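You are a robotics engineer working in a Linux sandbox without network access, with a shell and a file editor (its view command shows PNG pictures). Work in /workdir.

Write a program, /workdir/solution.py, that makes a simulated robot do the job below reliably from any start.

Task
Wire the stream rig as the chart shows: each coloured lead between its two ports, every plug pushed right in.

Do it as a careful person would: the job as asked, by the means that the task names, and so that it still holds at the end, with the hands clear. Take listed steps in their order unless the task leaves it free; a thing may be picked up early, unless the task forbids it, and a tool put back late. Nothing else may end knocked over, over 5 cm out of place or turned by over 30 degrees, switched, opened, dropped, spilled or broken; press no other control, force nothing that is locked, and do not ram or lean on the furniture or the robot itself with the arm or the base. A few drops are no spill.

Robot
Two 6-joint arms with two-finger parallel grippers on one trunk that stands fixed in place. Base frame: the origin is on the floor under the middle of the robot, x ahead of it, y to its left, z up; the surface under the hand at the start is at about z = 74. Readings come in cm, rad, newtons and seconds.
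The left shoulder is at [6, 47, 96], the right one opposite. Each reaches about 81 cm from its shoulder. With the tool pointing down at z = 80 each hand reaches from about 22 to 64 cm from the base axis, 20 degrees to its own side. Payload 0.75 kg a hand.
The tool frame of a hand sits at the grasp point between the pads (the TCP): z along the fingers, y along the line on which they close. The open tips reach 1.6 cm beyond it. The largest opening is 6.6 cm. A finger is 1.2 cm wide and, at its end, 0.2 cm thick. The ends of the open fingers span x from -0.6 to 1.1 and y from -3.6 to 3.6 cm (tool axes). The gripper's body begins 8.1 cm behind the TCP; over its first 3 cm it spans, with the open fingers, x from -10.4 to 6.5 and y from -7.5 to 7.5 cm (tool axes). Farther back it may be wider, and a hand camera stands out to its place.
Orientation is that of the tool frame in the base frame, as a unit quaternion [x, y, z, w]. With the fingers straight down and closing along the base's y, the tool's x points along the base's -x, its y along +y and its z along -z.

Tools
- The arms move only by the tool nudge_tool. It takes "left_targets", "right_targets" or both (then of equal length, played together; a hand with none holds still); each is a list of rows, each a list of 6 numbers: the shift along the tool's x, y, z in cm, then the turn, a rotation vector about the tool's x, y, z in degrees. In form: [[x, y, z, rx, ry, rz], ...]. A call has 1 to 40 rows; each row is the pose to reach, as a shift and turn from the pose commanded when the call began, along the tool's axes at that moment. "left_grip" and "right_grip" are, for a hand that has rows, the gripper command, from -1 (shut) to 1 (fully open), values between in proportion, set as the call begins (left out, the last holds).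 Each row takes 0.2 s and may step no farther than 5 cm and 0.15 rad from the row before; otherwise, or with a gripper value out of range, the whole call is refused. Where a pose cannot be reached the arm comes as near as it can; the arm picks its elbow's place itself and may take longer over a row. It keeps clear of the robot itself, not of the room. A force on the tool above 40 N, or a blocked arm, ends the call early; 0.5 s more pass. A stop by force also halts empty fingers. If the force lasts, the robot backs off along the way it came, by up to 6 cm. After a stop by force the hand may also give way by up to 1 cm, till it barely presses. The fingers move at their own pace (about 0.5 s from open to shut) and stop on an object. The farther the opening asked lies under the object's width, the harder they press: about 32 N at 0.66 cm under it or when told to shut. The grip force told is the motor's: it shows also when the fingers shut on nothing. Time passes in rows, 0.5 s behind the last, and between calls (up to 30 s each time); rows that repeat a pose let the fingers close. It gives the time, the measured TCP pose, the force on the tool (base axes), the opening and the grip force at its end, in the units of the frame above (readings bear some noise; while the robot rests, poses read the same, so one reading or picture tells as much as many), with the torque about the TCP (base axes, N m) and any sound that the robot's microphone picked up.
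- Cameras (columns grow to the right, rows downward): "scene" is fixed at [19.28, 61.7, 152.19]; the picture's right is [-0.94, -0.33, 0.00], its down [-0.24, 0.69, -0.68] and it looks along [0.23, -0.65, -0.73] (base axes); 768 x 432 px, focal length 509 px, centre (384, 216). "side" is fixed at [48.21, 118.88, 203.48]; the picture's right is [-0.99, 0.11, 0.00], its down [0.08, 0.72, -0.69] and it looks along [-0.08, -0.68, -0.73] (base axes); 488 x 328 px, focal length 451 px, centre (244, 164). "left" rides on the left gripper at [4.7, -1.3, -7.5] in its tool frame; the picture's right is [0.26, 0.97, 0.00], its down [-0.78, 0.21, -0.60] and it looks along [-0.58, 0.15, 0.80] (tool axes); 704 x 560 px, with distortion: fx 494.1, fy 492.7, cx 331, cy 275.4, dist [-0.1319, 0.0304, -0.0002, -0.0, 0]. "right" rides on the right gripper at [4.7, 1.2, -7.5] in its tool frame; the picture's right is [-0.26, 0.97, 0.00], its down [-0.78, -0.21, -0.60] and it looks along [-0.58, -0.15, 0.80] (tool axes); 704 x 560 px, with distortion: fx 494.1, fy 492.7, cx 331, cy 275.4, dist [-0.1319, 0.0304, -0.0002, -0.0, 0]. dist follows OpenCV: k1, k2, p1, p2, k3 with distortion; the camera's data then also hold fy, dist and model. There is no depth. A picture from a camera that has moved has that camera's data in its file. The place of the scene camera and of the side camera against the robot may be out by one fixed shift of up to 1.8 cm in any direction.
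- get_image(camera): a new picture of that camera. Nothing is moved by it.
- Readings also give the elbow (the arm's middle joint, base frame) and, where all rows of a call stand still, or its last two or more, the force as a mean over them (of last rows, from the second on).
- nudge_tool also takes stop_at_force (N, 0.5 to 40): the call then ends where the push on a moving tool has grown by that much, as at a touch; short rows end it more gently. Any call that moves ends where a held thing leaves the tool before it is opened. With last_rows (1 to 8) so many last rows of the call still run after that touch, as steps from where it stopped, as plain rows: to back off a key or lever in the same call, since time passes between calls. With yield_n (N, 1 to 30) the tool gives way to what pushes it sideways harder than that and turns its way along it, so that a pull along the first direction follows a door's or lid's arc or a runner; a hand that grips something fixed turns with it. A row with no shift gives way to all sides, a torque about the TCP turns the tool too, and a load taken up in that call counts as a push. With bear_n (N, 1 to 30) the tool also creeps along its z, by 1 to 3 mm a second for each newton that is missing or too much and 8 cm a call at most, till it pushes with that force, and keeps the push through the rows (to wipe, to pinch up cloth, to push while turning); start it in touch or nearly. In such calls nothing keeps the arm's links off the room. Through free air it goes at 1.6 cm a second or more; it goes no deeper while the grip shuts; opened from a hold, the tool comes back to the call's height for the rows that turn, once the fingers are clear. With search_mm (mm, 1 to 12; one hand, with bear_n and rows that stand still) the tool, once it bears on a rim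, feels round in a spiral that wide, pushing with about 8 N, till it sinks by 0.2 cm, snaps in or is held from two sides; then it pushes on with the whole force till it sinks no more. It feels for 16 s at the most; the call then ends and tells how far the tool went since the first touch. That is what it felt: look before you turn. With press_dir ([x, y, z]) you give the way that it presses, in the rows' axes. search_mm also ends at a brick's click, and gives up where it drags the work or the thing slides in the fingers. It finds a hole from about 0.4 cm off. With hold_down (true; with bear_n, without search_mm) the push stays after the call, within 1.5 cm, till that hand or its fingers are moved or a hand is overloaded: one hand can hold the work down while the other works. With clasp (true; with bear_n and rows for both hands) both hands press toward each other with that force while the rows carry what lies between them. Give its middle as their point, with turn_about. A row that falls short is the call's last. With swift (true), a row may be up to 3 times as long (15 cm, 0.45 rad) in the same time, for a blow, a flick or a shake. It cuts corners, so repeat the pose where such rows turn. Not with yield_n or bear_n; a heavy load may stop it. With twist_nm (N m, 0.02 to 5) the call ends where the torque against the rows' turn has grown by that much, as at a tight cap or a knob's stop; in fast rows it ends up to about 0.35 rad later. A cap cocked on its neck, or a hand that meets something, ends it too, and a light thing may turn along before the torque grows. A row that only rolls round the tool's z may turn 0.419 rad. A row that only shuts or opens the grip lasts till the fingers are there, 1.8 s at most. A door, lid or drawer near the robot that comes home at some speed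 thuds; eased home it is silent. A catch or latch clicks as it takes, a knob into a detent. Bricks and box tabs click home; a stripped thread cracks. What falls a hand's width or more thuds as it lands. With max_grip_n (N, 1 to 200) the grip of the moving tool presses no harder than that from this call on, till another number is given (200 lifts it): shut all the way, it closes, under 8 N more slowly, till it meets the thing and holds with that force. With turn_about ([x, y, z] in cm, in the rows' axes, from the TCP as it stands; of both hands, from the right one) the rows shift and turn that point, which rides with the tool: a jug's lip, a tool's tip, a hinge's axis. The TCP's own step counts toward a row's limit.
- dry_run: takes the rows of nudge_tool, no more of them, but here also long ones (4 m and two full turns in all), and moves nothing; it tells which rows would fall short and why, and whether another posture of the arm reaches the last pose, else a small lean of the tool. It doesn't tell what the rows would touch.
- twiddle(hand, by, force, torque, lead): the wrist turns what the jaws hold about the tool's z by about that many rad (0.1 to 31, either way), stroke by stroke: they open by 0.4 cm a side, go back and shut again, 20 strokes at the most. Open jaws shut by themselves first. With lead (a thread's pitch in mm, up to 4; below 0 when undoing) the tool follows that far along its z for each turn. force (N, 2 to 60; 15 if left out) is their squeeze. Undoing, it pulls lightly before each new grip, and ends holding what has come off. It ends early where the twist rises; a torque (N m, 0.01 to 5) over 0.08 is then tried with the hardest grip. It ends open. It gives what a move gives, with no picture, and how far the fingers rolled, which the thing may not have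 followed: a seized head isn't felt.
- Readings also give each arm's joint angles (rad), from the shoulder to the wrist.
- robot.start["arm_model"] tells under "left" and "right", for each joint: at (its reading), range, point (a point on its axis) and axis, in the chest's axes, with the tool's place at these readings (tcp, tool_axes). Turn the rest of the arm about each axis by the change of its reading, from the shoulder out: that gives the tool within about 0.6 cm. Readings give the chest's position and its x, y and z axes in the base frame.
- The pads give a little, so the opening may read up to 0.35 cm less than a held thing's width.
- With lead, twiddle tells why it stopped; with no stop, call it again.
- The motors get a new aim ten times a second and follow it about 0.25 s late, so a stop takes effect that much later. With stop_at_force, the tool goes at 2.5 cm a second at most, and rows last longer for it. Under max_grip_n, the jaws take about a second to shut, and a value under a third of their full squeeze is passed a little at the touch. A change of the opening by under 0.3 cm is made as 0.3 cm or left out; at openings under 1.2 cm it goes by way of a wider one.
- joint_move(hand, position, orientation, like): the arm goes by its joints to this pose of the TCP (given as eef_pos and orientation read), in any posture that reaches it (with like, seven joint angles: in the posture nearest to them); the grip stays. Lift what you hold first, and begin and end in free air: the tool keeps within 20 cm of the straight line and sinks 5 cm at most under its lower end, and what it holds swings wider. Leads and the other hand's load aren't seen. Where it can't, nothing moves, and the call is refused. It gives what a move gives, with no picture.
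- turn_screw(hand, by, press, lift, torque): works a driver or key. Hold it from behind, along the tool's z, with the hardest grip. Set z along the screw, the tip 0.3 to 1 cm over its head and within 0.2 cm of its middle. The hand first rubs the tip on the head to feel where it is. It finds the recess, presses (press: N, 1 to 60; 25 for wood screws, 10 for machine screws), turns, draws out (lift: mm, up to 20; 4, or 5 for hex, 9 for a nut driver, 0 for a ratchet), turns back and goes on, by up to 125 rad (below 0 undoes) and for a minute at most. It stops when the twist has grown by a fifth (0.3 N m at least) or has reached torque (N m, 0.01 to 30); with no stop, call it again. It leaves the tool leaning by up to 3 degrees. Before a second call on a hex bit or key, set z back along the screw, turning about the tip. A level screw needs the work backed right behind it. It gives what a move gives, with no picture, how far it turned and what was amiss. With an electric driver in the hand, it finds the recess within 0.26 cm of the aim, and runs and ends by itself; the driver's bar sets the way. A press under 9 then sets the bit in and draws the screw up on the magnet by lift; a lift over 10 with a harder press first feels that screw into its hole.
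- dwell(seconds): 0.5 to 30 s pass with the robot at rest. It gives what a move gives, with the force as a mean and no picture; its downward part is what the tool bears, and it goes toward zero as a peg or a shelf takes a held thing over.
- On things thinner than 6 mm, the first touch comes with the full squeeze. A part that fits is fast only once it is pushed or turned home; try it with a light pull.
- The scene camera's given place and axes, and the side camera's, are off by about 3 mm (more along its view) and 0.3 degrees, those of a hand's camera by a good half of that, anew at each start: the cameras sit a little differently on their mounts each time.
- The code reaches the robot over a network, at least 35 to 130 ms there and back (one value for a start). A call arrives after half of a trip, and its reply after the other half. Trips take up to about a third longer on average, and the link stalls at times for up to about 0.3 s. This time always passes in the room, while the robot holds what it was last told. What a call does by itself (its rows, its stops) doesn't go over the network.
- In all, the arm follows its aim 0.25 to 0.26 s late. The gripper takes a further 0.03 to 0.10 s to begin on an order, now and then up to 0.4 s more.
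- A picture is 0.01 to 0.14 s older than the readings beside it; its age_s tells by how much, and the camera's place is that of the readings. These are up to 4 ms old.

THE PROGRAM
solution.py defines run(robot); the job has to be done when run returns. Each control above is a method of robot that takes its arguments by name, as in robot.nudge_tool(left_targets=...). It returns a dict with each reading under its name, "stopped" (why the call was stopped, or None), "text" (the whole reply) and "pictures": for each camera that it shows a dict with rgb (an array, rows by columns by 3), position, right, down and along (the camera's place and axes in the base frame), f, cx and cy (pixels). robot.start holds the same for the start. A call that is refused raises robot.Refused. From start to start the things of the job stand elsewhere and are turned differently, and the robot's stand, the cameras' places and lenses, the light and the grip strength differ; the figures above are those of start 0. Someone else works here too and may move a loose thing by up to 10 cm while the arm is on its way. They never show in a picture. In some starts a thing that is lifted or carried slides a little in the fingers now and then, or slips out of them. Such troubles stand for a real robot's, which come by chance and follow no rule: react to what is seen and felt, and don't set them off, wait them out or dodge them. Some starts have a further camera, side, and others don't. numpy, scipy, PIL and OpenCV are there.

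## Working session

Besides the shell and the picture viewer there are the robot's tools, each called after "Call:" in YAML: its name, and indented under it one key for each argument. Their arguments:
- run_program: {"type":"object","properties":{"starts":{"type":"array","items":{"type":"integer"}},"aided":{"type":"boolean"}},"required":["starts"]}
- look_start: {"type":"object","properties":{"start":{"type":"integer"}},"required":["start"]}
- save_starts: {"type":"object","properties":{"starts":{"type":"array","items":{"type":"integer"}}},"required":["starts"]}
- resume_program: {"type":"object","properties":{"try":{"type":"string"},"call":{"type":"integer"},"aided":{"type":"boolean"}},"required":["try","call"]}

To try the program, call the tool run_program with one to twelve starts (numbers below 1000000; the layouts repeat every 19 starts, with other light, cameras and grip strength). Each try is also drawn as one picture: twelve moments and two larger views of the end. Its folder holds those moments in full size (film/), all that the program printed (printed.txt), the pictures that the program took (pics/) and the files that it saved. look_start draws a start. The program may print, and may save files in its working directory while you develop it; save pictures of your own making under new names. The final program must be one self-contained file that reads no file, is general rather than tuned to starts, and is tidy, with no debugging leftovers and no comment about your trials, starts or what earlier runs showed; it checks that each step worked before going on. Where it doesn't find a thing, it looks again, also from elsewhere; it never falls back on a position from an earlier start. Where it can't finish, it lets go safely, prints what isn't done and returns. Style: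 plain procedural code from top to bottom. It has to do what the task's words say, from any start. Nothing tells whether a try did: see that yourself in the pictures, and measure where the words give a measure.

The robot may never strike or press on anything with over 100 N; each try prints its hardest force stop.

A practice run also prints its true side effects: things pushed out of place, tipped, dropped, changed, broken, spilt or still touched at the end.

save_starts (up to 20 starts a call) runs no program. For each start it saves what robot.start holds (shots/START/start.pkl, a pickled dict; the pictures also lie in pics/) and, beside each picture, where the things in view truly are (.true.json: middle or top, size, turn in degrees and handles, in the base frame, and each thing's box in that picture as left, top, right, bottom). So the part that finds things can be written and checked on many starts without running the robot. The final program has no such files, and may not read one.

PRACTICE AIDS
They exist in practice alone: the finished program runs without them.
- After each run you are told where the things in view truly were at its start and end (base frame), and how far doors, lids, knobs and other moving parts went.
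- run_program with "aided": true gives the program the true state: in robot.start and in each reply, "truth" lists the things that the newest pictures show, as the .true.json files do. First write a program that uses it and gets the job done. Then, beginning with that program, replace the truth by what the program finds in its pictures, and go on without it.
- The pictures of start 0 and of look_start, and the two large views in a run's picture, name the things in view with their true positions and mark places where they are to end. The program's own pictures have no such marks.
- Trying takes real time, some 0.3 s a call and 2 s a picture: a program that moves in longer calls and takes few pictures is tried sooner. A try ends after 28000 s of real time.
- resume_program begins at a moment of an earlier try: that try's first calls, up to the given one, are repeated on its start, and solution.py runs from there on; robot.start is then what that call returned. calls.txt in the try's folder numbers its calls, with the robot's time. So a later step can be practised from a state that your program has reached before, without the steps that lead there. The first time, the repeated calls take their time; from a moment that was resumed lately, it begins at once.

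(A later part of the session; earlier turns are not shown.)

View /workdir/view/a.png

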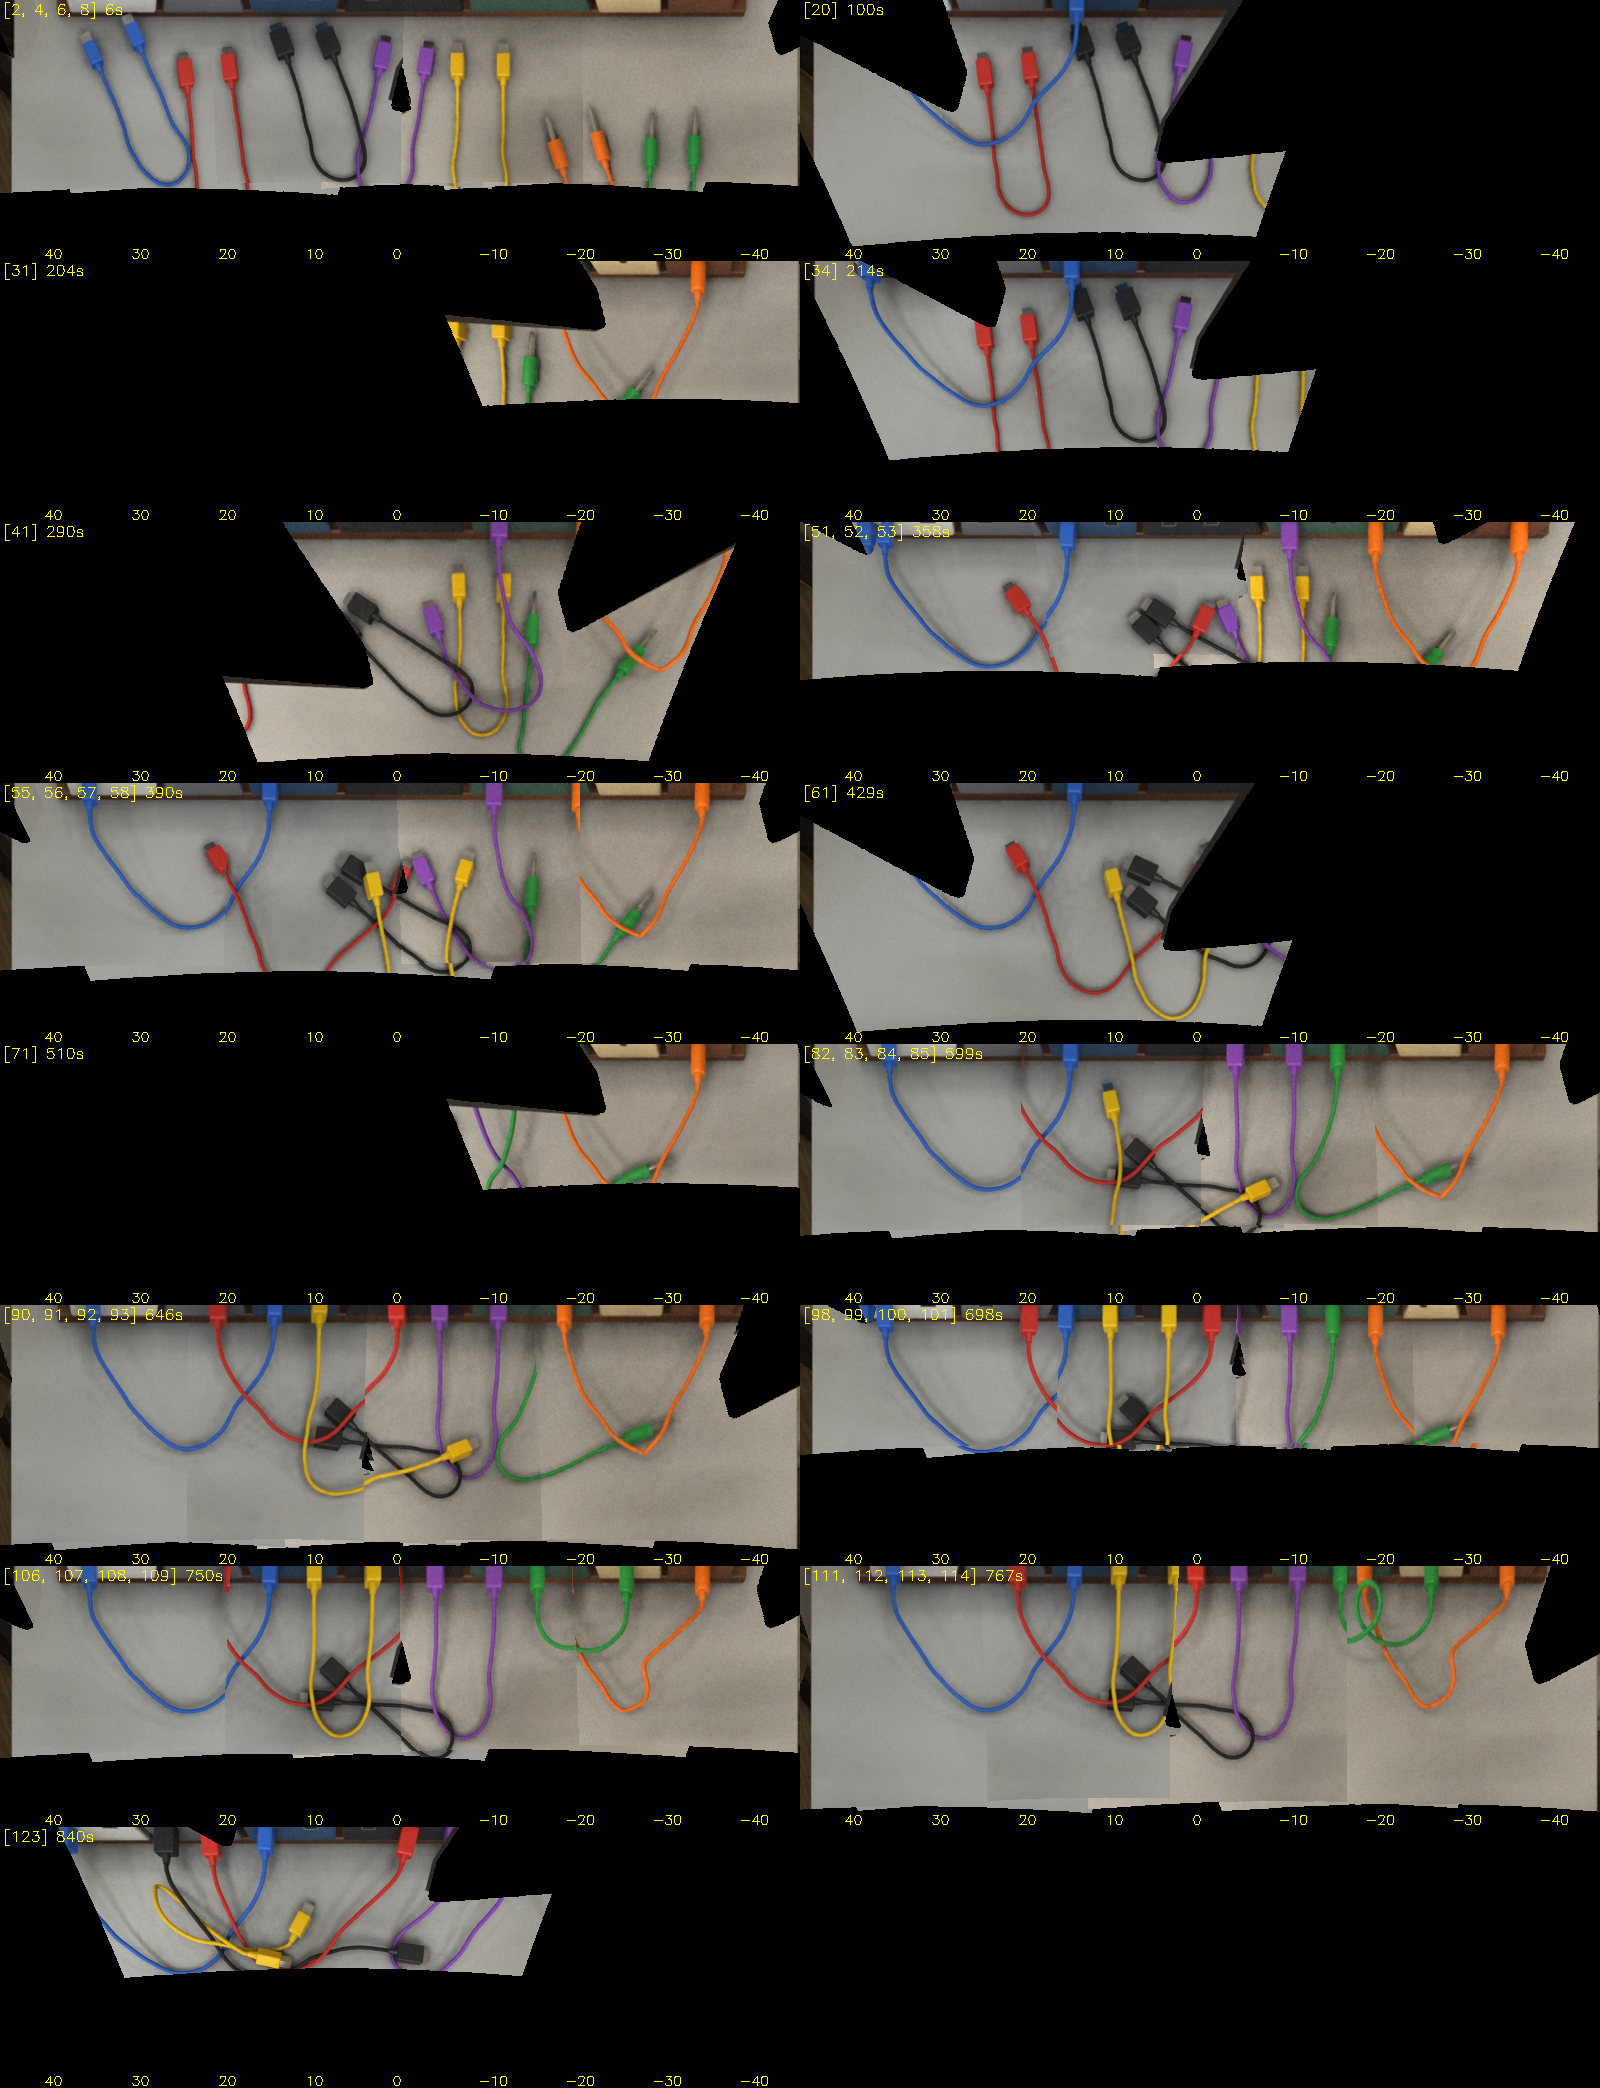

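```bash
cd /workdir; ls; wc -l src/*; cat build.sh; cat src/1_core.py
```

```text
build.sh
dev
pics
runs
shots
solution.py
src
start0
view
  287 src/1_core.py
  233 src/2_arm.py
  151 src/3_plug.py
  365 src/4_job.py
   56 src/debug_tail.py
 1092 total
#!/bin/bash
cd /workdir
python3 - "$1" <<'PY'
import sys,glob
s="\n\n".join(open(f).read().strip("\n")+"\n" for f in sorted(glob.glob('src/[0-9]_*.py')))
open('dev/sol.py','w').write(s)
open('solution.py','w').write(s+("" if sys.argv[1]=="final" else open('src/debug_tail.py').read()))
PY
python3 -c "import sys; sys.path.insert(0,'dev'); import sol"
from types import SimpleNamespace

import cv2
import numpy as np
from PIL import Image, ImageDraw, ImageFont
from scipy.spatial.transform import Rotation

TABLE_Z, PORT_Z, TOP_Z, DEPTH, WALL_X = 74.0, 4.05, 7.05, 10.6, 11.0
PITCH, BOX_GAP, RIG_WIDTH = 4.4, 1.0, 75.4
BOXES = [("CONSOLE", 8.05, 9.4, (170, 170, 160), ("LAN", "VIDEO")),
         ("CAPTURE", 8.04, 9.4, (76, 78, 80), ("VIDEO", "USB")),
         ("ROUTER", 8.09, 9.4, (40, 62, 88), ("LAN 1", "LAN 2")),
         ("MINI PC", 9.01, 13.8, (42, 42, 42), ("LAN", "USB 1", "USB 2")),
         ("INTERFACE", 11.66, 13.8, (52, 78, 64), ("USB", "MIC", "PHONES")),
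         ("PREAMP", 5.85, 6.8, (165, 148, 105), ("OUT",)),
         ("PHONES AMP", 5.78, 6.8, (78, 48, 34), ("IN",))]
LABEL_WIDTH = {"LAN": 2.84, "USB": 2.84, "MIC": 2.48, "OUT": 2.81, "IN": 1.4}
LETTERS = {"A": (1.05, -.024, 1.0), "B": (1.05, -.009, .895), "C": (1.05, -.009, .954), "D": (1.05, .002, .886),
           "E": (.969, .004, .815), "F": (.888, .03, .773), "H": (1.05, -.03, .872), "I": (.404, -.015, .211),
           "L": (.888, .008, .746), "M": (1.211, -.016, 1.018), "N": (1.05, -.017, .872), "O": (1.131, -.026, 1.018),
           "P": (.969, .004, .846), "R": (1.05, .01, .898), "S": (.969, -.029, .893), "T": (.888, -.005, .869),
           "U": (1.05, -.019, .879), "V": (.969, -.009, .91), "1": (.808, -.114, .474), "2": (.808, -.046, .711),
           " ": (.404, 0, 0)}
HOLES = {"LAN": (1.29, 0.91), "VIDEO": (1.52, 0.56), "USB": (1.33, 0.56), "JACK": (0.73, 0.73)}
TEXELS = 40
LENS = np.array([[494.0, 0, 380], [0, 494, 310], [0, 0, 1]])
SIZE = (800, 620)
PIXEL_RAYS = np.dstack([*np.meshgrid((np.arange(SIZE[0]) - 380) / 494, (np.arange(SIZE[1]) - 310) / 494),
                        np.ones(SIZE[::-1])]).astype(np.float32)
FINGER = np.array([[-2.94, .73, -6], [-.26, 0, 1.52], [.76, 0, 1.52], [.71, .19, 1.63], [2.04, 3, -5], [-2.94, 5, -6]])
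KNUCKLE = np.array([[2.07, 0, -5], [2.07, 6, -5], [-2.94, 6, -6], [-2.94, .73, -6]])


def turn(vector):
    return Rotation.from_rotvec(vector).as_matrix()


def frame(rotation=np.eye(3), position=(0, 0, 0)):
    pose = np.eye(4)
    pose[:3, :3], pose[:3, 3] = rotation, position
    return pose


def apply(pose, points):
    return np.asarray(points) @ pose[:3, :3].T + pose[:3, 3]


def inverse(pose):
    return frame(pose[:3, :3].T, -pose[:3, :3].T @ pose[:3, 3])


def shifted(pose, step):
    return frame(turn(step[3:]) @ pose[:3, :3], pose[:3, 3] + step[:3])


def step_between(start, goal):
    return np.r_[goal[:3, 3] - start[:3, 3], Rotation.from_matrix(goal[:3, :3] @ start[:3, :3].T).as_rotvec()]


def project(camera, points):
    local = (np.asarray(points) - camera[:3, 3]) @ camera[:3, :3]
    return local[..., :2] / np.maximum(local[..., 2:], 0.05) * LENS[0, 0] + LENS[:2, 2]


MOUNT = {"left": frame(Rotation.from_euler("ZYX", [75.12, 0, -36.62], degrees=True).as_matrix(), [4.71, -1.25, -7.57]),
         "right": frame(Rotation.from_euler("ZYX", [104.85, 0, -36.62], degrees=True).as_matrix(), [4.71, 1.26, -7.46])}


def stamp(sheet, shape, y, height, width, tall, colour):
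    """Paints a 0..1 shape, stretched to width x tall cm, on a sheet about the point (y, height)."""
    scale = np.array([width / shape.shape[1], tall / shape.shape[0]]) * TEXELS
    centre = np.array([40 - y, height]) * TEXELS
    corner = np.floor(centre - scale * shape.shape[::-1] / 2).astype(int) - 2
    size = np.ceil(scale * shape.shape[::-1]).astype(int) + 5
    soft = cv2.GaussianBlur(np.pad(shape, 20), (0, 0), 0.4 / scale[0], sigmaY=0.4 / scale[1])
    offset = centre - corner - scale * (np.array(soft.shape[::-1]) - 1) / 2
    alpha = cv2.warpAffine(soft, np.c_[np.diag(scale), offset], tuple(size))[..., None]
    area = sheet[corner[1]:corner[1] + size[1], corner[0]:corner[0] + size[0]]
    area += alpha * (np.float32(colour) - area)


def write(sheet, word, y, height, width, colour):
    cap = width / sum(LETTERS[letter][0] for letter in word)
    edge, middles = y + width / 2, []
    for letter in word:
        advance, offset, ink = LETTERS[letter]
        if ink:
            canvas = Image.new("L", (300, 300))
            ImageDraw.Draw(canvas).text((20, 20), letter, fill=255, font=ImageFont.load_default(200), stroke_width=6)
            middles.append(edge - (advance / 2 + offset) * cap)
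            stamp(sheet, np.float32(canvas.crop(canvas.getbbox())) / 255, middles[-1], height, ink * cap, 1.03 * cap, colour)
        edge -= advance * cap
    return middles


def draw_rig():
    front = np.full((12 * TEXELS, 80 * TEXELS, 3), 28, np.float32)
    top = front.copy()
    slab = np.ones((200, 800), np.float32)
    disc = cv2.circle(np.zeros((201, 201), np.float32), (100, 100), 100, 1, -1)
    ports, marks, edge = [], [], RIG_WIDTH / 2
    stamp(front, slab, 0, 1.25, 79.0, 1.0, (50, 32, 22))
    for name, name_width, width, colour, labels in BOXES:
        y = edge - width / 2
        edge -= width + BOX_GAP
        ink = (25, 25, 22) if sum(colour) > 400 else (175, 175, 165)
        stamp(front, slab, y, 4.85, width, 6.2, colour)
        stamp(top, slab, y, 0.2 + DEPTH / 2, width, DEPTH + 0.2, colour)
        for k in range(5):
            stamp(top, slab, y, 0.3 + 7.01 + 0.648 * k, 0.73 * width, 0.24, (22, 22, 20))
        marks += [(8.3, y + side * 0.365 * width, TOP_Z, 1.0, 1.8) for side in (-1, 1)]
        marks += [(4.54, m, TOP_Z, 0.9, 1.0) for m in mirrored(top, name, y, 4.54, name_width, ink)]
        for k, label in enumerate(labels):
            at = y - (k - (len(labels) - 1) / 2) * PITCH
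            kind = label.split()[0] if label.split()[0] in HOLES else "JACK"
            ports.append({"name": f"{name} {label}", "kind": kind, "y": at})
            (wide, tall), shape = HOLES[kind], disc if kind == "JACK" else slab
            stamp(front, shape, at, 0.3 + PORT_Z, wide + 0.14, tall + 0.14, (125, 125, 120))
            stamp(front, shape, at, 0.3 + PORT_Z, wide, tall, (28, 28, 28))
            marks.append((0, at, PORT_Z, wide / 2 + 0.25, tall / 2 + 0.25))
            size = LABEL_WIDTH.get(label, 3.69)
            marks += [(0, m, PORT_Z + 2.067, 0.6, 0.68) for m in mirrored(front, label, at, PORT_Z + 2.067, size, ink)]
            marks += [(1.155, m, TOP_Z, 0.6, 0.7) for m in mirrored(top, label, at, 1.155, size, ink)]
    return front, top, ports, np.array(marks)


def mirrored(sheet, word, y, height, width, colour):
    return write(sheet[::-1], word, y, (len(sheet) - 1) / TEXELS - 0.3 - height, width, colour)


FRONT, TOP, PORTS, MARKS = draw_rig()


def plane_points(camera, axis, level, rays=PIXEL_RAYS):
    """Where the pixels' rays meet the plane on which a coordinate has the given level."""
    rays = rays @ np.float32(camera[:3, :3].T)
    reach = np.float32(level - camera[axis, 3]) / (rays[..., axis] + np.float32(1e-9))
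    return np.float32(camera[:3, 3]) + rays * np.where(reach > 0, np.minimum(reach, 1e3), 1e3)[..., None]


def render_rig(camera, rays=PIXEL_RAYS, blur=1.0):
    picture, seen = np.zeros(rays.shape, np.float32), np.zeros(rays.shape[:2], bool)
    distance = np.hypot(camera[0, 3], camera[2, 3] - TOP_Z) * 1.15
    for sheet, axis, level, span in ((TOP, 2, TOP_Z, DEPTH), (FRONT, 0, 0, TOP_Z)):
        facing = (camera[axis, 3] - level) * (1 if axis else -1) / distance
        if facing < 0.05:
            continue
        points = plane_points(camera, axis, level, rays)
        along, across = points[..., 2 - axis], points[..., 1]
        inside = (along > 0) & (along < span) & (abs(across) < RIG_WIDTH / 2)
        sigma = 0.7 * blur * TEXELS * distance / LENS[0, 0]
        soft = cv2.GaussianBlur(sheet, (0, 0), sigma, sigmaY=sigma / max(facing, 0.25))
        picture[inside] = cv2.remap(soft, (40 - across) * TEXELS, (along + 0.3) * TEXELS, cv2.INTER_LINEAR)[inside]
        seen |= inside
    return picture, seen


def finger_mask(hand, opening, margin):
    mask = np.zeros(SIZE[::-1], np.uint8)
    for side in (-1, 1):
        for part in (FINGER, KNUCKLE):
            outline = project(MOUNT[hand], (part + [0, opening / 2, 0]) * [1, side, 1])
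            cv2.fillPoly(mask, [cv2.convexHull(np.int32(np.round(outline)))], 1)
    return cv2.dilate(mask, cv2.getStructuringElement(cv2.MORPH_ELLIPSE, (2 * margin + 1,) * 2)) > 0


def develop(picture, hand, opening):
    lens = np.array([[picture["f"], 0, picture["cx"]], [0, picture["fy"], picture["cy"]], [0, 0, 1]])
    maps = cv2.initUndistortRectifyMap(lens, np.array(picture["dist"], float), None, LENS, SIZE, cv2.CV_32FC1)
    rgb = cv2.remap(np.float32(picture["rgb"]), *maps, cv2.INTER_CUBIC)
    inside = cv2.remap(np.ones(picture["rgb"].shape[:2], np.uint8), *maps, cv2.INTER_NEAREST)
    inside = cv2.erode(inside, np.ones((5, 5), np.uint8)) > 0
    axes = Rotation.from_matrix(np.c_[picture["right"], picture["down"], picture["along"]]).as_matrix()
    return {"rgb": rgb, "grey": cv2.GaussianBlur(rgb.mean(2), (0, 0), 0.7), "hand": hand, "opening": opening,
            "free": inside & ~finger_mask(hand, opening, 9), "clear": inside & ~finger_mask(hand, opening, 6), "read": frame(axes, picture["position"])}


def match_marks(view, camera, reach):
    drawn, seen = render_rig(camera)
    drawn, usable = drawn.mean(2), seen & view["free"]
    points, pixels = [], []
    for x, y, z, wide, tall in MARKS:
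        up = np.array([1, 0, 0] if x else [0, 0, 1])
        corners = project(camera, [np.array([x, y + a * wide, z]) + b * tall * up for a, b in ((-1, -1), (1, -1), (1, 1), (-1, 1))])
        low, high = np.int32(corners.min(0)), np.int32(corners.max(0)) + 2
        if (low < reach).any() or (high + reach > SIZE).any() or cv2.contourArea(np.float32(corners)) < 90:
            continue
        window = np.s_[low[1]:high[1], low[0]:high[0]]
        shape = cv2.fillPoly(np.zeros(usable[window].shape, np.uint8), [np.int32(np.round(corners - low))], 1)
        mask = shape * usable[window]
        if mask.sum() < 0.7 * shape.sum() or drawn[window][mask > 0].std() < 3:
            continue
        scores = cv2.matchTemplate(view["grey"][low[1] - reach:high[1] + reach, low[0] - reach:high[0] + reach],
                                   drawn[window], cv2.TM_CCOEFF_NORMED, mask=mask)
        scores = np.nan_to_num(scores, nan=0, posinf=0, neginf=0)
        row, column = np.unravel_index(scores.argmax(), scores.shape)
        if scores[row, column] < 0.72 or not (0 < row < 2 * reach and 0 < column < 2 * reach):
            continue
        fine = [(a - c) / (2 * (a - 2 * b + c) - 1e-9) for a, b, c in
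                (scores[row, column - 1:column + 2], scores[row - 1:row + 2, column])]
        points.append((x, y, z))
        pixels.append(project(camera, (x, y, z)) + [column - reach, row - reach] + fine)
    return np.reshape(points, (-1, 3)), np.reshape(pixels, (-1, 2))


def fit_camera(guess, spread, camera, points, pixels, tolerances):
    stiffness = np.linalg.inv(spread)
    for tolerance in tolerances:
        now = project(camera, points)
        slopes = np.stack([(project(shifted(camera, 1e-4 * e), points) - now).ravel() / 1e-4 for e in np.eye(6)], 1)
        misses = np.linalg.norm(pixels - now, axis=1)
        weights = np.repeat(1 / (1 + (misses / tolerance) ** 2) ** 2, 2) / 0.6 ** 2
        evidence = slopes.T @ (slopes * weights[:, None])
        pull = slopes.T @ (weights * (pixels - now).ravel()) - stiffness @ step_between(guess, camera)
        camera = shifted(camera, np.linalg.solve(evidence + stiffness, pull))
    return camera, evidence, np.linalg.norm(pixels - project(camera, points), axis=1)


def rough_camera(view, guess, reach):
    """Turns the camera so that the drawn rig, seen coarsely, lies on the pictured one."""
    small = cv2.resize(view["rgb"], None, fx=0.2, fy=0.2, interpolation=cv2.INTER_AREA)
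    free = cv2.resize(np.float32(view["free"]), None, fx=0.2, fy=0.2, interpolation=cv2.INTER_AREA) > 0.99
    pad = reach // 5
    rays = np.dstack([*np.meshgrid((np.arange(-pad, 160 + pad) * 5 + 2 - 380) / 494, (np.arange(-pad, 124 + pad) * 5 + 2 - 310) / 494)])
    rays = np.float32(np.dstack([rays, np.ones(rays.shape[:2])]))

    def features(rgb):
        log = np.log(np.maximum(rgb, 0) + 12)
        return [log.mean(2), 3 * (log[..., 0] - log[..., 2]), 5 * (log[..., 1] - log.mean(2))]

    def slide(a, b):
        return cv2.matchTemplate(np.float32(a), np.float32(b), cv2.TM_CCORR)
    drawn, seen = render_rig(guess, rays, 4)
    count = slide(seen, free) + 1e-3
    cross = first = second = 0
    for a, b in zip(features(drawn), features(small)):
        a, b = (a - a[seen].mean()) * seen, (b - b[free].mean()) * free
        sum_a, sum_b = slide(a, free), slide(seen, b)
        cross += slide(a, b) - sum_a * sum_b / count
        first += slide(a * a, free) - sum_a ** 2 / count
        second += slide(seen, b * b) - sum_b ** 2 / count
    scores = cross / np.sqrt(np.maximum(first * second, 1)) * np.minimum(count / (0.5 * count.max()), 1)
    row, column = np.unravel_index(scores.argmax(), scores.shape)
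    shift = np.array([column - pad, row - pad]) * 5.0
    middle = np.mean(np.nonzero(seen[row:row + 124, column:column + 160] & free), 1)[::-1] * 5
    ray = np.r_[(middle + shift - LENS[:2, 2]) / 494, 1]
    points = plane_points(guess, 0, 1.0, np.float32(ray[None]))
    depth = np.linalg.norm(points[0] - guess[:3, 3]) / np.linalg.norm(ray)
    return shifted(guess, np.r_[guess[:3, :3] @ np.r_[shift / 494 * depth, 0], 0, 0, 0]), scores.max()


def locate(view, guess, spread, camera=None, reaches=(14, 5)):
    camera = guess if camera is None else camera
    for reach in reaches:
        points, pixels = match_marks(view, camera, reach)
        if len(points) < 2:
            return camera, np.zeros((6, 6)), np.zeros(0)
        camera, evidence, misses = fit_camera(guess, spread, camera, points, pixels, np.geomspace(2 * reach, max(1.5, reach / 4), 8))
    return camera, evidence, misses


JOINTS = [0, 1, 3, 4, 5, 6]
DOWN = np.diag([-1.0, 1.0, -1.0])


def attitude(tilt, yaw=0.0):
    """The hand's orientation: fingers down, then swung forward by tilt and turned about the vertical by yaw."""
    return turn([0, 0, yaw]) @ turn([0, -tilt, 0]) @ DOWN


def load_arm(start, hand):
    model, chest = start["arm_model"][hand], frame(np.transpose(start["chest axes"]), start["chest position"])
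    axes = np.array(model["axis"])[JOINTS] @ chest[:3, :3].T
    return {"at": np.array(model["at"])[JOINTS], "range": np.array(model["range"])[JOINTS],
            "points": apply(chest, np.array(model["point"])[JOINTS]), "axes": axes / np.linalg.norm(axes, axis=1)[:, None],
            "tool": chest @ frame(Rotation.from_matrix(np.transpose(model["tool_axes"])).as_matrix(), model["tcp"])}


def forward(arm, angles):
    """The tool's pose at these joint angles, the joints' places, and the tool's motion for a turn of each joint."""
    pose, points, axes = np.eye(4), [], []
    for point, axis, rotation in zip(arm["points"], arm["axes"], turn(arm["axes"] * (angles - arm["at"])[:, None])):
        points.append(apply(pose, point))
        axes.append(pose[:3, :3] @ axis)
        pose = pose @ frame(rotation, point - rotation @ point)
    pose = pose @ arm["tool"]
    return pose, np.array(points), np.vstack([np.cross(axes, pose[:3, 3] - np.array(points)).T, np.transpose(axes)])
```

```bash
cd /workdir; cat src/2_arm.py
```

```text
HANDS = ("left", "right")
SIDE = {"left": 1, "right": -1}
TRAVEL_Z = 9.5
HAND_BODY = np.array([[-10.6, 2.5, -8.1], [-10.6, 2.5, -14], [-3.5, 7.5, -8.1], [3.5, 7.5, -8.1], [6.5, 3, -8.1], [5, 3, -6.8]])
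PRIOR = np.r_[8, 10, 0.05, 0.05, np.tile([0.03, 0.015, 0.015, 0.06, 0.05, 0.06] + [0.2] * 3 + [0.004] * 3, 2)]
JITTER = np.diag([0.04] * 3 + [0.0012] * 3) ** 2
PLAY = np.array([3.2, 12.5, 6.5, 2, 2.5, 2.5]) / 1000
STIFFNESS = np.array([80, 350, 300, 50, 120, 50]) * 100
RIG_GUESS = np.array([52.0, 0, TABLE_Z])


class Amiss(Exception):
    """A step did not work."""


def part(hand):
    return slice(4, 16) if hand == "left" else slice(16, 28)


def rig_pose(job):
    return frame(turn([0, 0, job.errors[3]]), RIG_GUESS + job.errors[:3])


def angles_of(job, hand):
    angles = np.array(job.reading[f"{hand}_joint angles"])[JOINTS]
    finer = solve(job.arms[hand], read_pose(job, hand), angles)
    return angles if finer is None or abs(finer - angles).max() > 0.1 else finer


def read_pose(job, hand):
    return frame(Rotation.from_quat(job.reading[f"{hand}_orientation"]).as_matrix(), job.reading[f"{hand}_eef_pos"])


def tool_pose(job, hand):
    """Where the hand truly is, in the rig's frame."""
    return inverse(rig_pose(job)) @ forward(job.arms[hand], angles_of(job, hand) + job.errors[part(hand)][:6])[0]


def mount(job, hand):
    slip = job.errors[part(hand)][6:]
    return MOUNT[hand] @ frame(turn(slip[3:]), slip[:3])


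def expected_camera(job, hand, angles, carried):
    """The camera's pose in the rig's frame and its slopes against the errors; carried is its read pose on the tool."""
    to_rig, own = inverse(rig_pose(job)), job.errors[part(hand)]
    tool, points, motion = forward(job.arms[hand], angles + own[:6])
    camera = to_rig @ tool @ carried @ frame(turn(own[9:]), own[6:9])
    axes, slopes = to_rig[:3, :3] @ motion[3:], np.zeros((6, 28))
    slopes[:3, :3], slopes[:, 3] = -to_rig[:3, :3], [camera[1, 3], -camera[0, 3], 0, 0, 0, -1]
    swing = np.cross(axes.T, camera[:3, 3] - apply(to_rig, points)).T
    slopes[:, part(hand)] = np.c_[np.vstack([swing, axes]), np.kron(np.eye(2), camera[:3, :3])]
    return camera, slopes


def calibrate(job, rounds):
    for _ in range(rounds):
        stiffness, pull = np.diag(PRIOR ** -2.0), -job.errors / PRIOR ** 2
        for hand, angles, carried, camera, weight in job.sightings:
            expected, slopes = expected_camera(job, hand, angles, carried)
            miss = step_between(expected, camera)
            weight = weight / (1 + miss @ weight @ miss / 60) if len(job.sightings) > 8 else weight
            stiffness, pull = stiffness + slopes.T @ weight @ slopes, pull + slopes.T @ weight @ miss
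        job.doubt = np.linalg.inv(stiffness)
        job.errors = job.errors + job.doubt @ pull


def study(job, hand, picture):
    """Finds where a hand's picture was taken from, and learns the arm's errors from it."""
    view, angles = develop(picture, hand, job.reading[f"{hand}_width"]), angles_of(job, hand)
    carried = inverse(forward(job.arms[hand], angles)[0]) @ view["read"]
    guess, slopes = expected_camera(job, hand, angles, carried)
    spread = slopes @ job.doubt @ slopes.T + JITTER
    vague = np.sqrt(np.trace(spread[:3, :3])) / 20 + np.sqrt(np.trace(spread[3:, 3:]))
    if vague < 0.02:
        camera, evidence, misses = locate(view, guess, 4 * spread, reaches=(10, 4))
    else:
        twists = (0, -0.06, 0.06, -0.12, 0.12) if vague > 0.06 else (0,)
        reach = int(np.clip(vague * 900, 40, 240)) // 5 * 5
        rough = max((rough_camera(view, guess @ frame(turn([0, 0, twist])), reach) for twist in twists), key=lambda found: found[1])
        camera, evidence, misses = locate(view, guess, 4 * spread, rough[0], (20, 10, 4))
    view["marks"] = int((misses < 1).sum())
    view["sure"] = view["marks"] >= (3 if vague < 0.02 else 15) and view["marks"] > 0.6 * len(misses)
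    view["camera"] = camera if view["sure"] else guess
    view["guess"] = guess
    if view["sure"]:
        job.sightings.append((hand, angles, carried, camera, evidence @ np.linalg.inv(np.eye(6) + JITTER @ evidence)))
        calibrate(job, 4 if vague > 0.02 else 1)
    return view


def look(job, hand):
    return study(job, hand, job.robot.get_image(camera=hand)["pictures"][hand])


def solve(arm, goal, angles):
    """The joint angles that bring the tool to the goal (base frame), or None."""
    for _ in range(40):
        pose, _, motion = forward(arm, angles)
        miss = step_between(pose, goal)
        if np.abs(miss * [1, 1, 1, 20, 20, 20]).max() < 0.003:
            return angles
        change = np.linalg.solve(motion, miss)
        angles = np.clip(angles + change * min(1, 0.4 / np.abs(change).max()), *arm["range"].T)
    return None


def posture(job, hand, goal, seed=None):
    """The true joint angles at which the hand is at the goal (rig frame) and how far the arm is stretched; None out of reach."""
    arm, goal = job.arms[hand], rig_pose(job) @ goal
    wrist = apply(goal, [0, 0, -20]) - arm["points"][1]
    stretch = np.linalg.norm(wrist)
    if stretch > 60.3:
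        return None, stretch
    if seed is None:
        swing = np.arctan2(abs(wrist[1]), wrist[0])
        seed = np.array([swing, 0.3, 1.8, 0, 1.0, swing])
        pose, _, motion = forward(arm, seed)
        seed[5] += motion[3:, 5] @ step_between(pose, goal)[3:]
    return solve(arm, goal, seed), stretch


def hand_points(opening):
    shares = np.linspace(0, 1, 9)[:, None]
    finger = np.vstack([FINGER[a] + shares * (FINGER[b] - FINGER[a]) for a, b in ((1, 0), (1, 5), (2, 4))]) + [0, opening / 2, 0]
    half = np.vstack([finger, HAND_BODY])
    return np.vstack([half, half * [1, -1, 1]])


def clearance(goal, opening):
    """The least gap between the hand and the rig, the wall or (the fingers apart) the table."""
    points = apply(goal, hand_points(opening))
    to_boxes = np.max([-points[:, 0], points[:, 2] - TOP_Z, abs(points[:, 1]) - RIG_WIDTH / 2 - 2], 0)
    return min(to_boxes.min(), WALL_X - 0.5 - points[:, 0].max(), apply(goal, HAND_BODY)[:, 2].min() - 0.8)


def strain(job, hand, goal, opening):
    """A cost for holding this pose: infinite if it can't be held, high near the arm's limits."""
    if clearance(goal, opening) < 0.25:
        return np.inf
    angles, stretch = posture(job, hand, goal)
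    if angles is None or stretch > 59.9 or angles[4] < 0.22 or abs(angles[3]) > 2.2 or abs(angles[5]) > 2.85:
        return np.inf
    return max(0, stretch - 56) ** 2 / 4 + 12 * max(0, 0.55 - angles[4])


def nudge(job, hand, rows, opening=None, **options):
    if opening is not None:
        options[f"{hand}_grip"] = float(np.clip(opening / 3.3 - 1, -1, 1))
    job.reading = job.robot.nudge_tool(**{f"{hand}_targets": rows}, **options)
    if job.reading["stopped"]:
        job.lag[hand] = np.zeros(6)
    return job.reading["stopped"]


def grip(job, hand, opening):
    nudge(job, hand, [[0.0] * 6], opening)
    return job.reading[f"{hand}_width"]


def drive(job, hand, aim, pace, opening=None):
    """Moves the joints' command to these angles, along a straight line of the tool."""
    arm = job.arms[hand]
    move = inverse(forward(arm, angles_of(job, hand) + job.lag[hand])[0]) @ forward(arm, aim)[0]
    shift, spin = move[:3, 3], Rotation.from_matrix(move[:3, :3]).as_rotvec()
    count = int(min(40, max(1, np.ceil(np.linalg.norm(shift) / pace), np.ceil(np.linalg.norm(spin) / 0.12))))
    return nudge(job, hand, [(np.r_[shift, np.degrees(spin)] * k / count).tolist() for k in range(1, count + 1)], opening)


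def angles_for(job, hand, goal):
    """The joint readings at which the hand is at the goal, on the way from where it is."""
    offsets, start = job.errors[part(hand)][:6], tool_pose(job, hand)
    angles, way = angles_of(job, hand) + offsets, step_between(start, goal)
    for share in np.linspace(0, 1, 2 + int(np.abs(way / [12, 12, 12, 0.4, 0.4, 0.4]).max()))[1:]:
        angles, _ = posture(job, hand, shifted(start, share * way), angles)
        if angles is None:
            raise Amiss(f"the {hand} hand can't reach {goal[:3, 3].round(1)}")
    return angles - offsets


def go(job, hand, goal, pace=3.0, opening=None):
    """One straight move to the goal, with each joint aimed beyond it by the lag that its friction causes."""
    angles = angles_for(job, hand, goal)
    change = angles - angles_of(job, hand)
    lag = np.where(abs(change) > 0.2 * PLAY, np.sign(change) * PLAY, np.clip(job.lag[hand], -PLAY, PLAY))
    stop = drive(job, hand, angles + lag, pace, opening)
    if stop:
        raise Amiss(stop)
    job.lag[hand] = lag


def press(job, hand, goal, point, force, lag):
    """Aims the soft joints so that, with the hand at the goal, this point of the tool pushes straight at the rig."""
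    angles = angles_for(job, hand, goal)
    tool, _, motion = forward(job.arms[hand], angles)
    push = rig_pose(job)[:3, 0] * force
    aim = angles + lag + motion.T @ np.r_[push, np.cross(tool[:3, :3] @ point, push)] / STIFFNESS
    if not drive(job, hand, aim, 0.35):
        job.lag[hand] = aim - angles_of(job, hand)


def settle(job, hand, goal, tolerance=0.15, tries=4, pace=3.0, opening=None):
    """Moves to the goal and corrects till the hand is within the tolerance; gives the distance that is left."""
    for _ in range(tries):
        go(job, hand, goal, pace, opening)
        left, opening = np.linalg.norm(tool_pose(job, hand)[:3, 3] - goal[:3, 3]), None
        if left < tolerance:
            break
    return left


def raised(pose, height):
    return frame(pose[:3, :3], [*pose[:2, 3], max(pose[2, 3], height)])


def travel(job, hand, goal, opening=None):
    """Takes the empty hand over the leads to the goal."""
    here = tool_pose(job, hand)
    if here[2, 3] < TRAVEL_Z - 1.5:
        go(job, hand, raised(here, TRAVEL_Z))
    if goal[2, 3] < TRAVEL_Z - 1.5:
        go(job, hand, raised(goal, TRAVEL_Z), 4.0, opening)
    go(job, hand, goal, 4.0, opening)


def park(job, hand):
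    goal = inverse(rig_pose(job)) @ frame(DOWN, [30, 38 * SIDE[hand], 100])
    if np.linalg.norm(tool_pose(job, hand)[:3, 3] - goal[:3, 3]) > 4:
        travel(job, hand, goal, 6.6)


def take_turn(job, hand):
    park(job, HANDS[hand == "left"])
```

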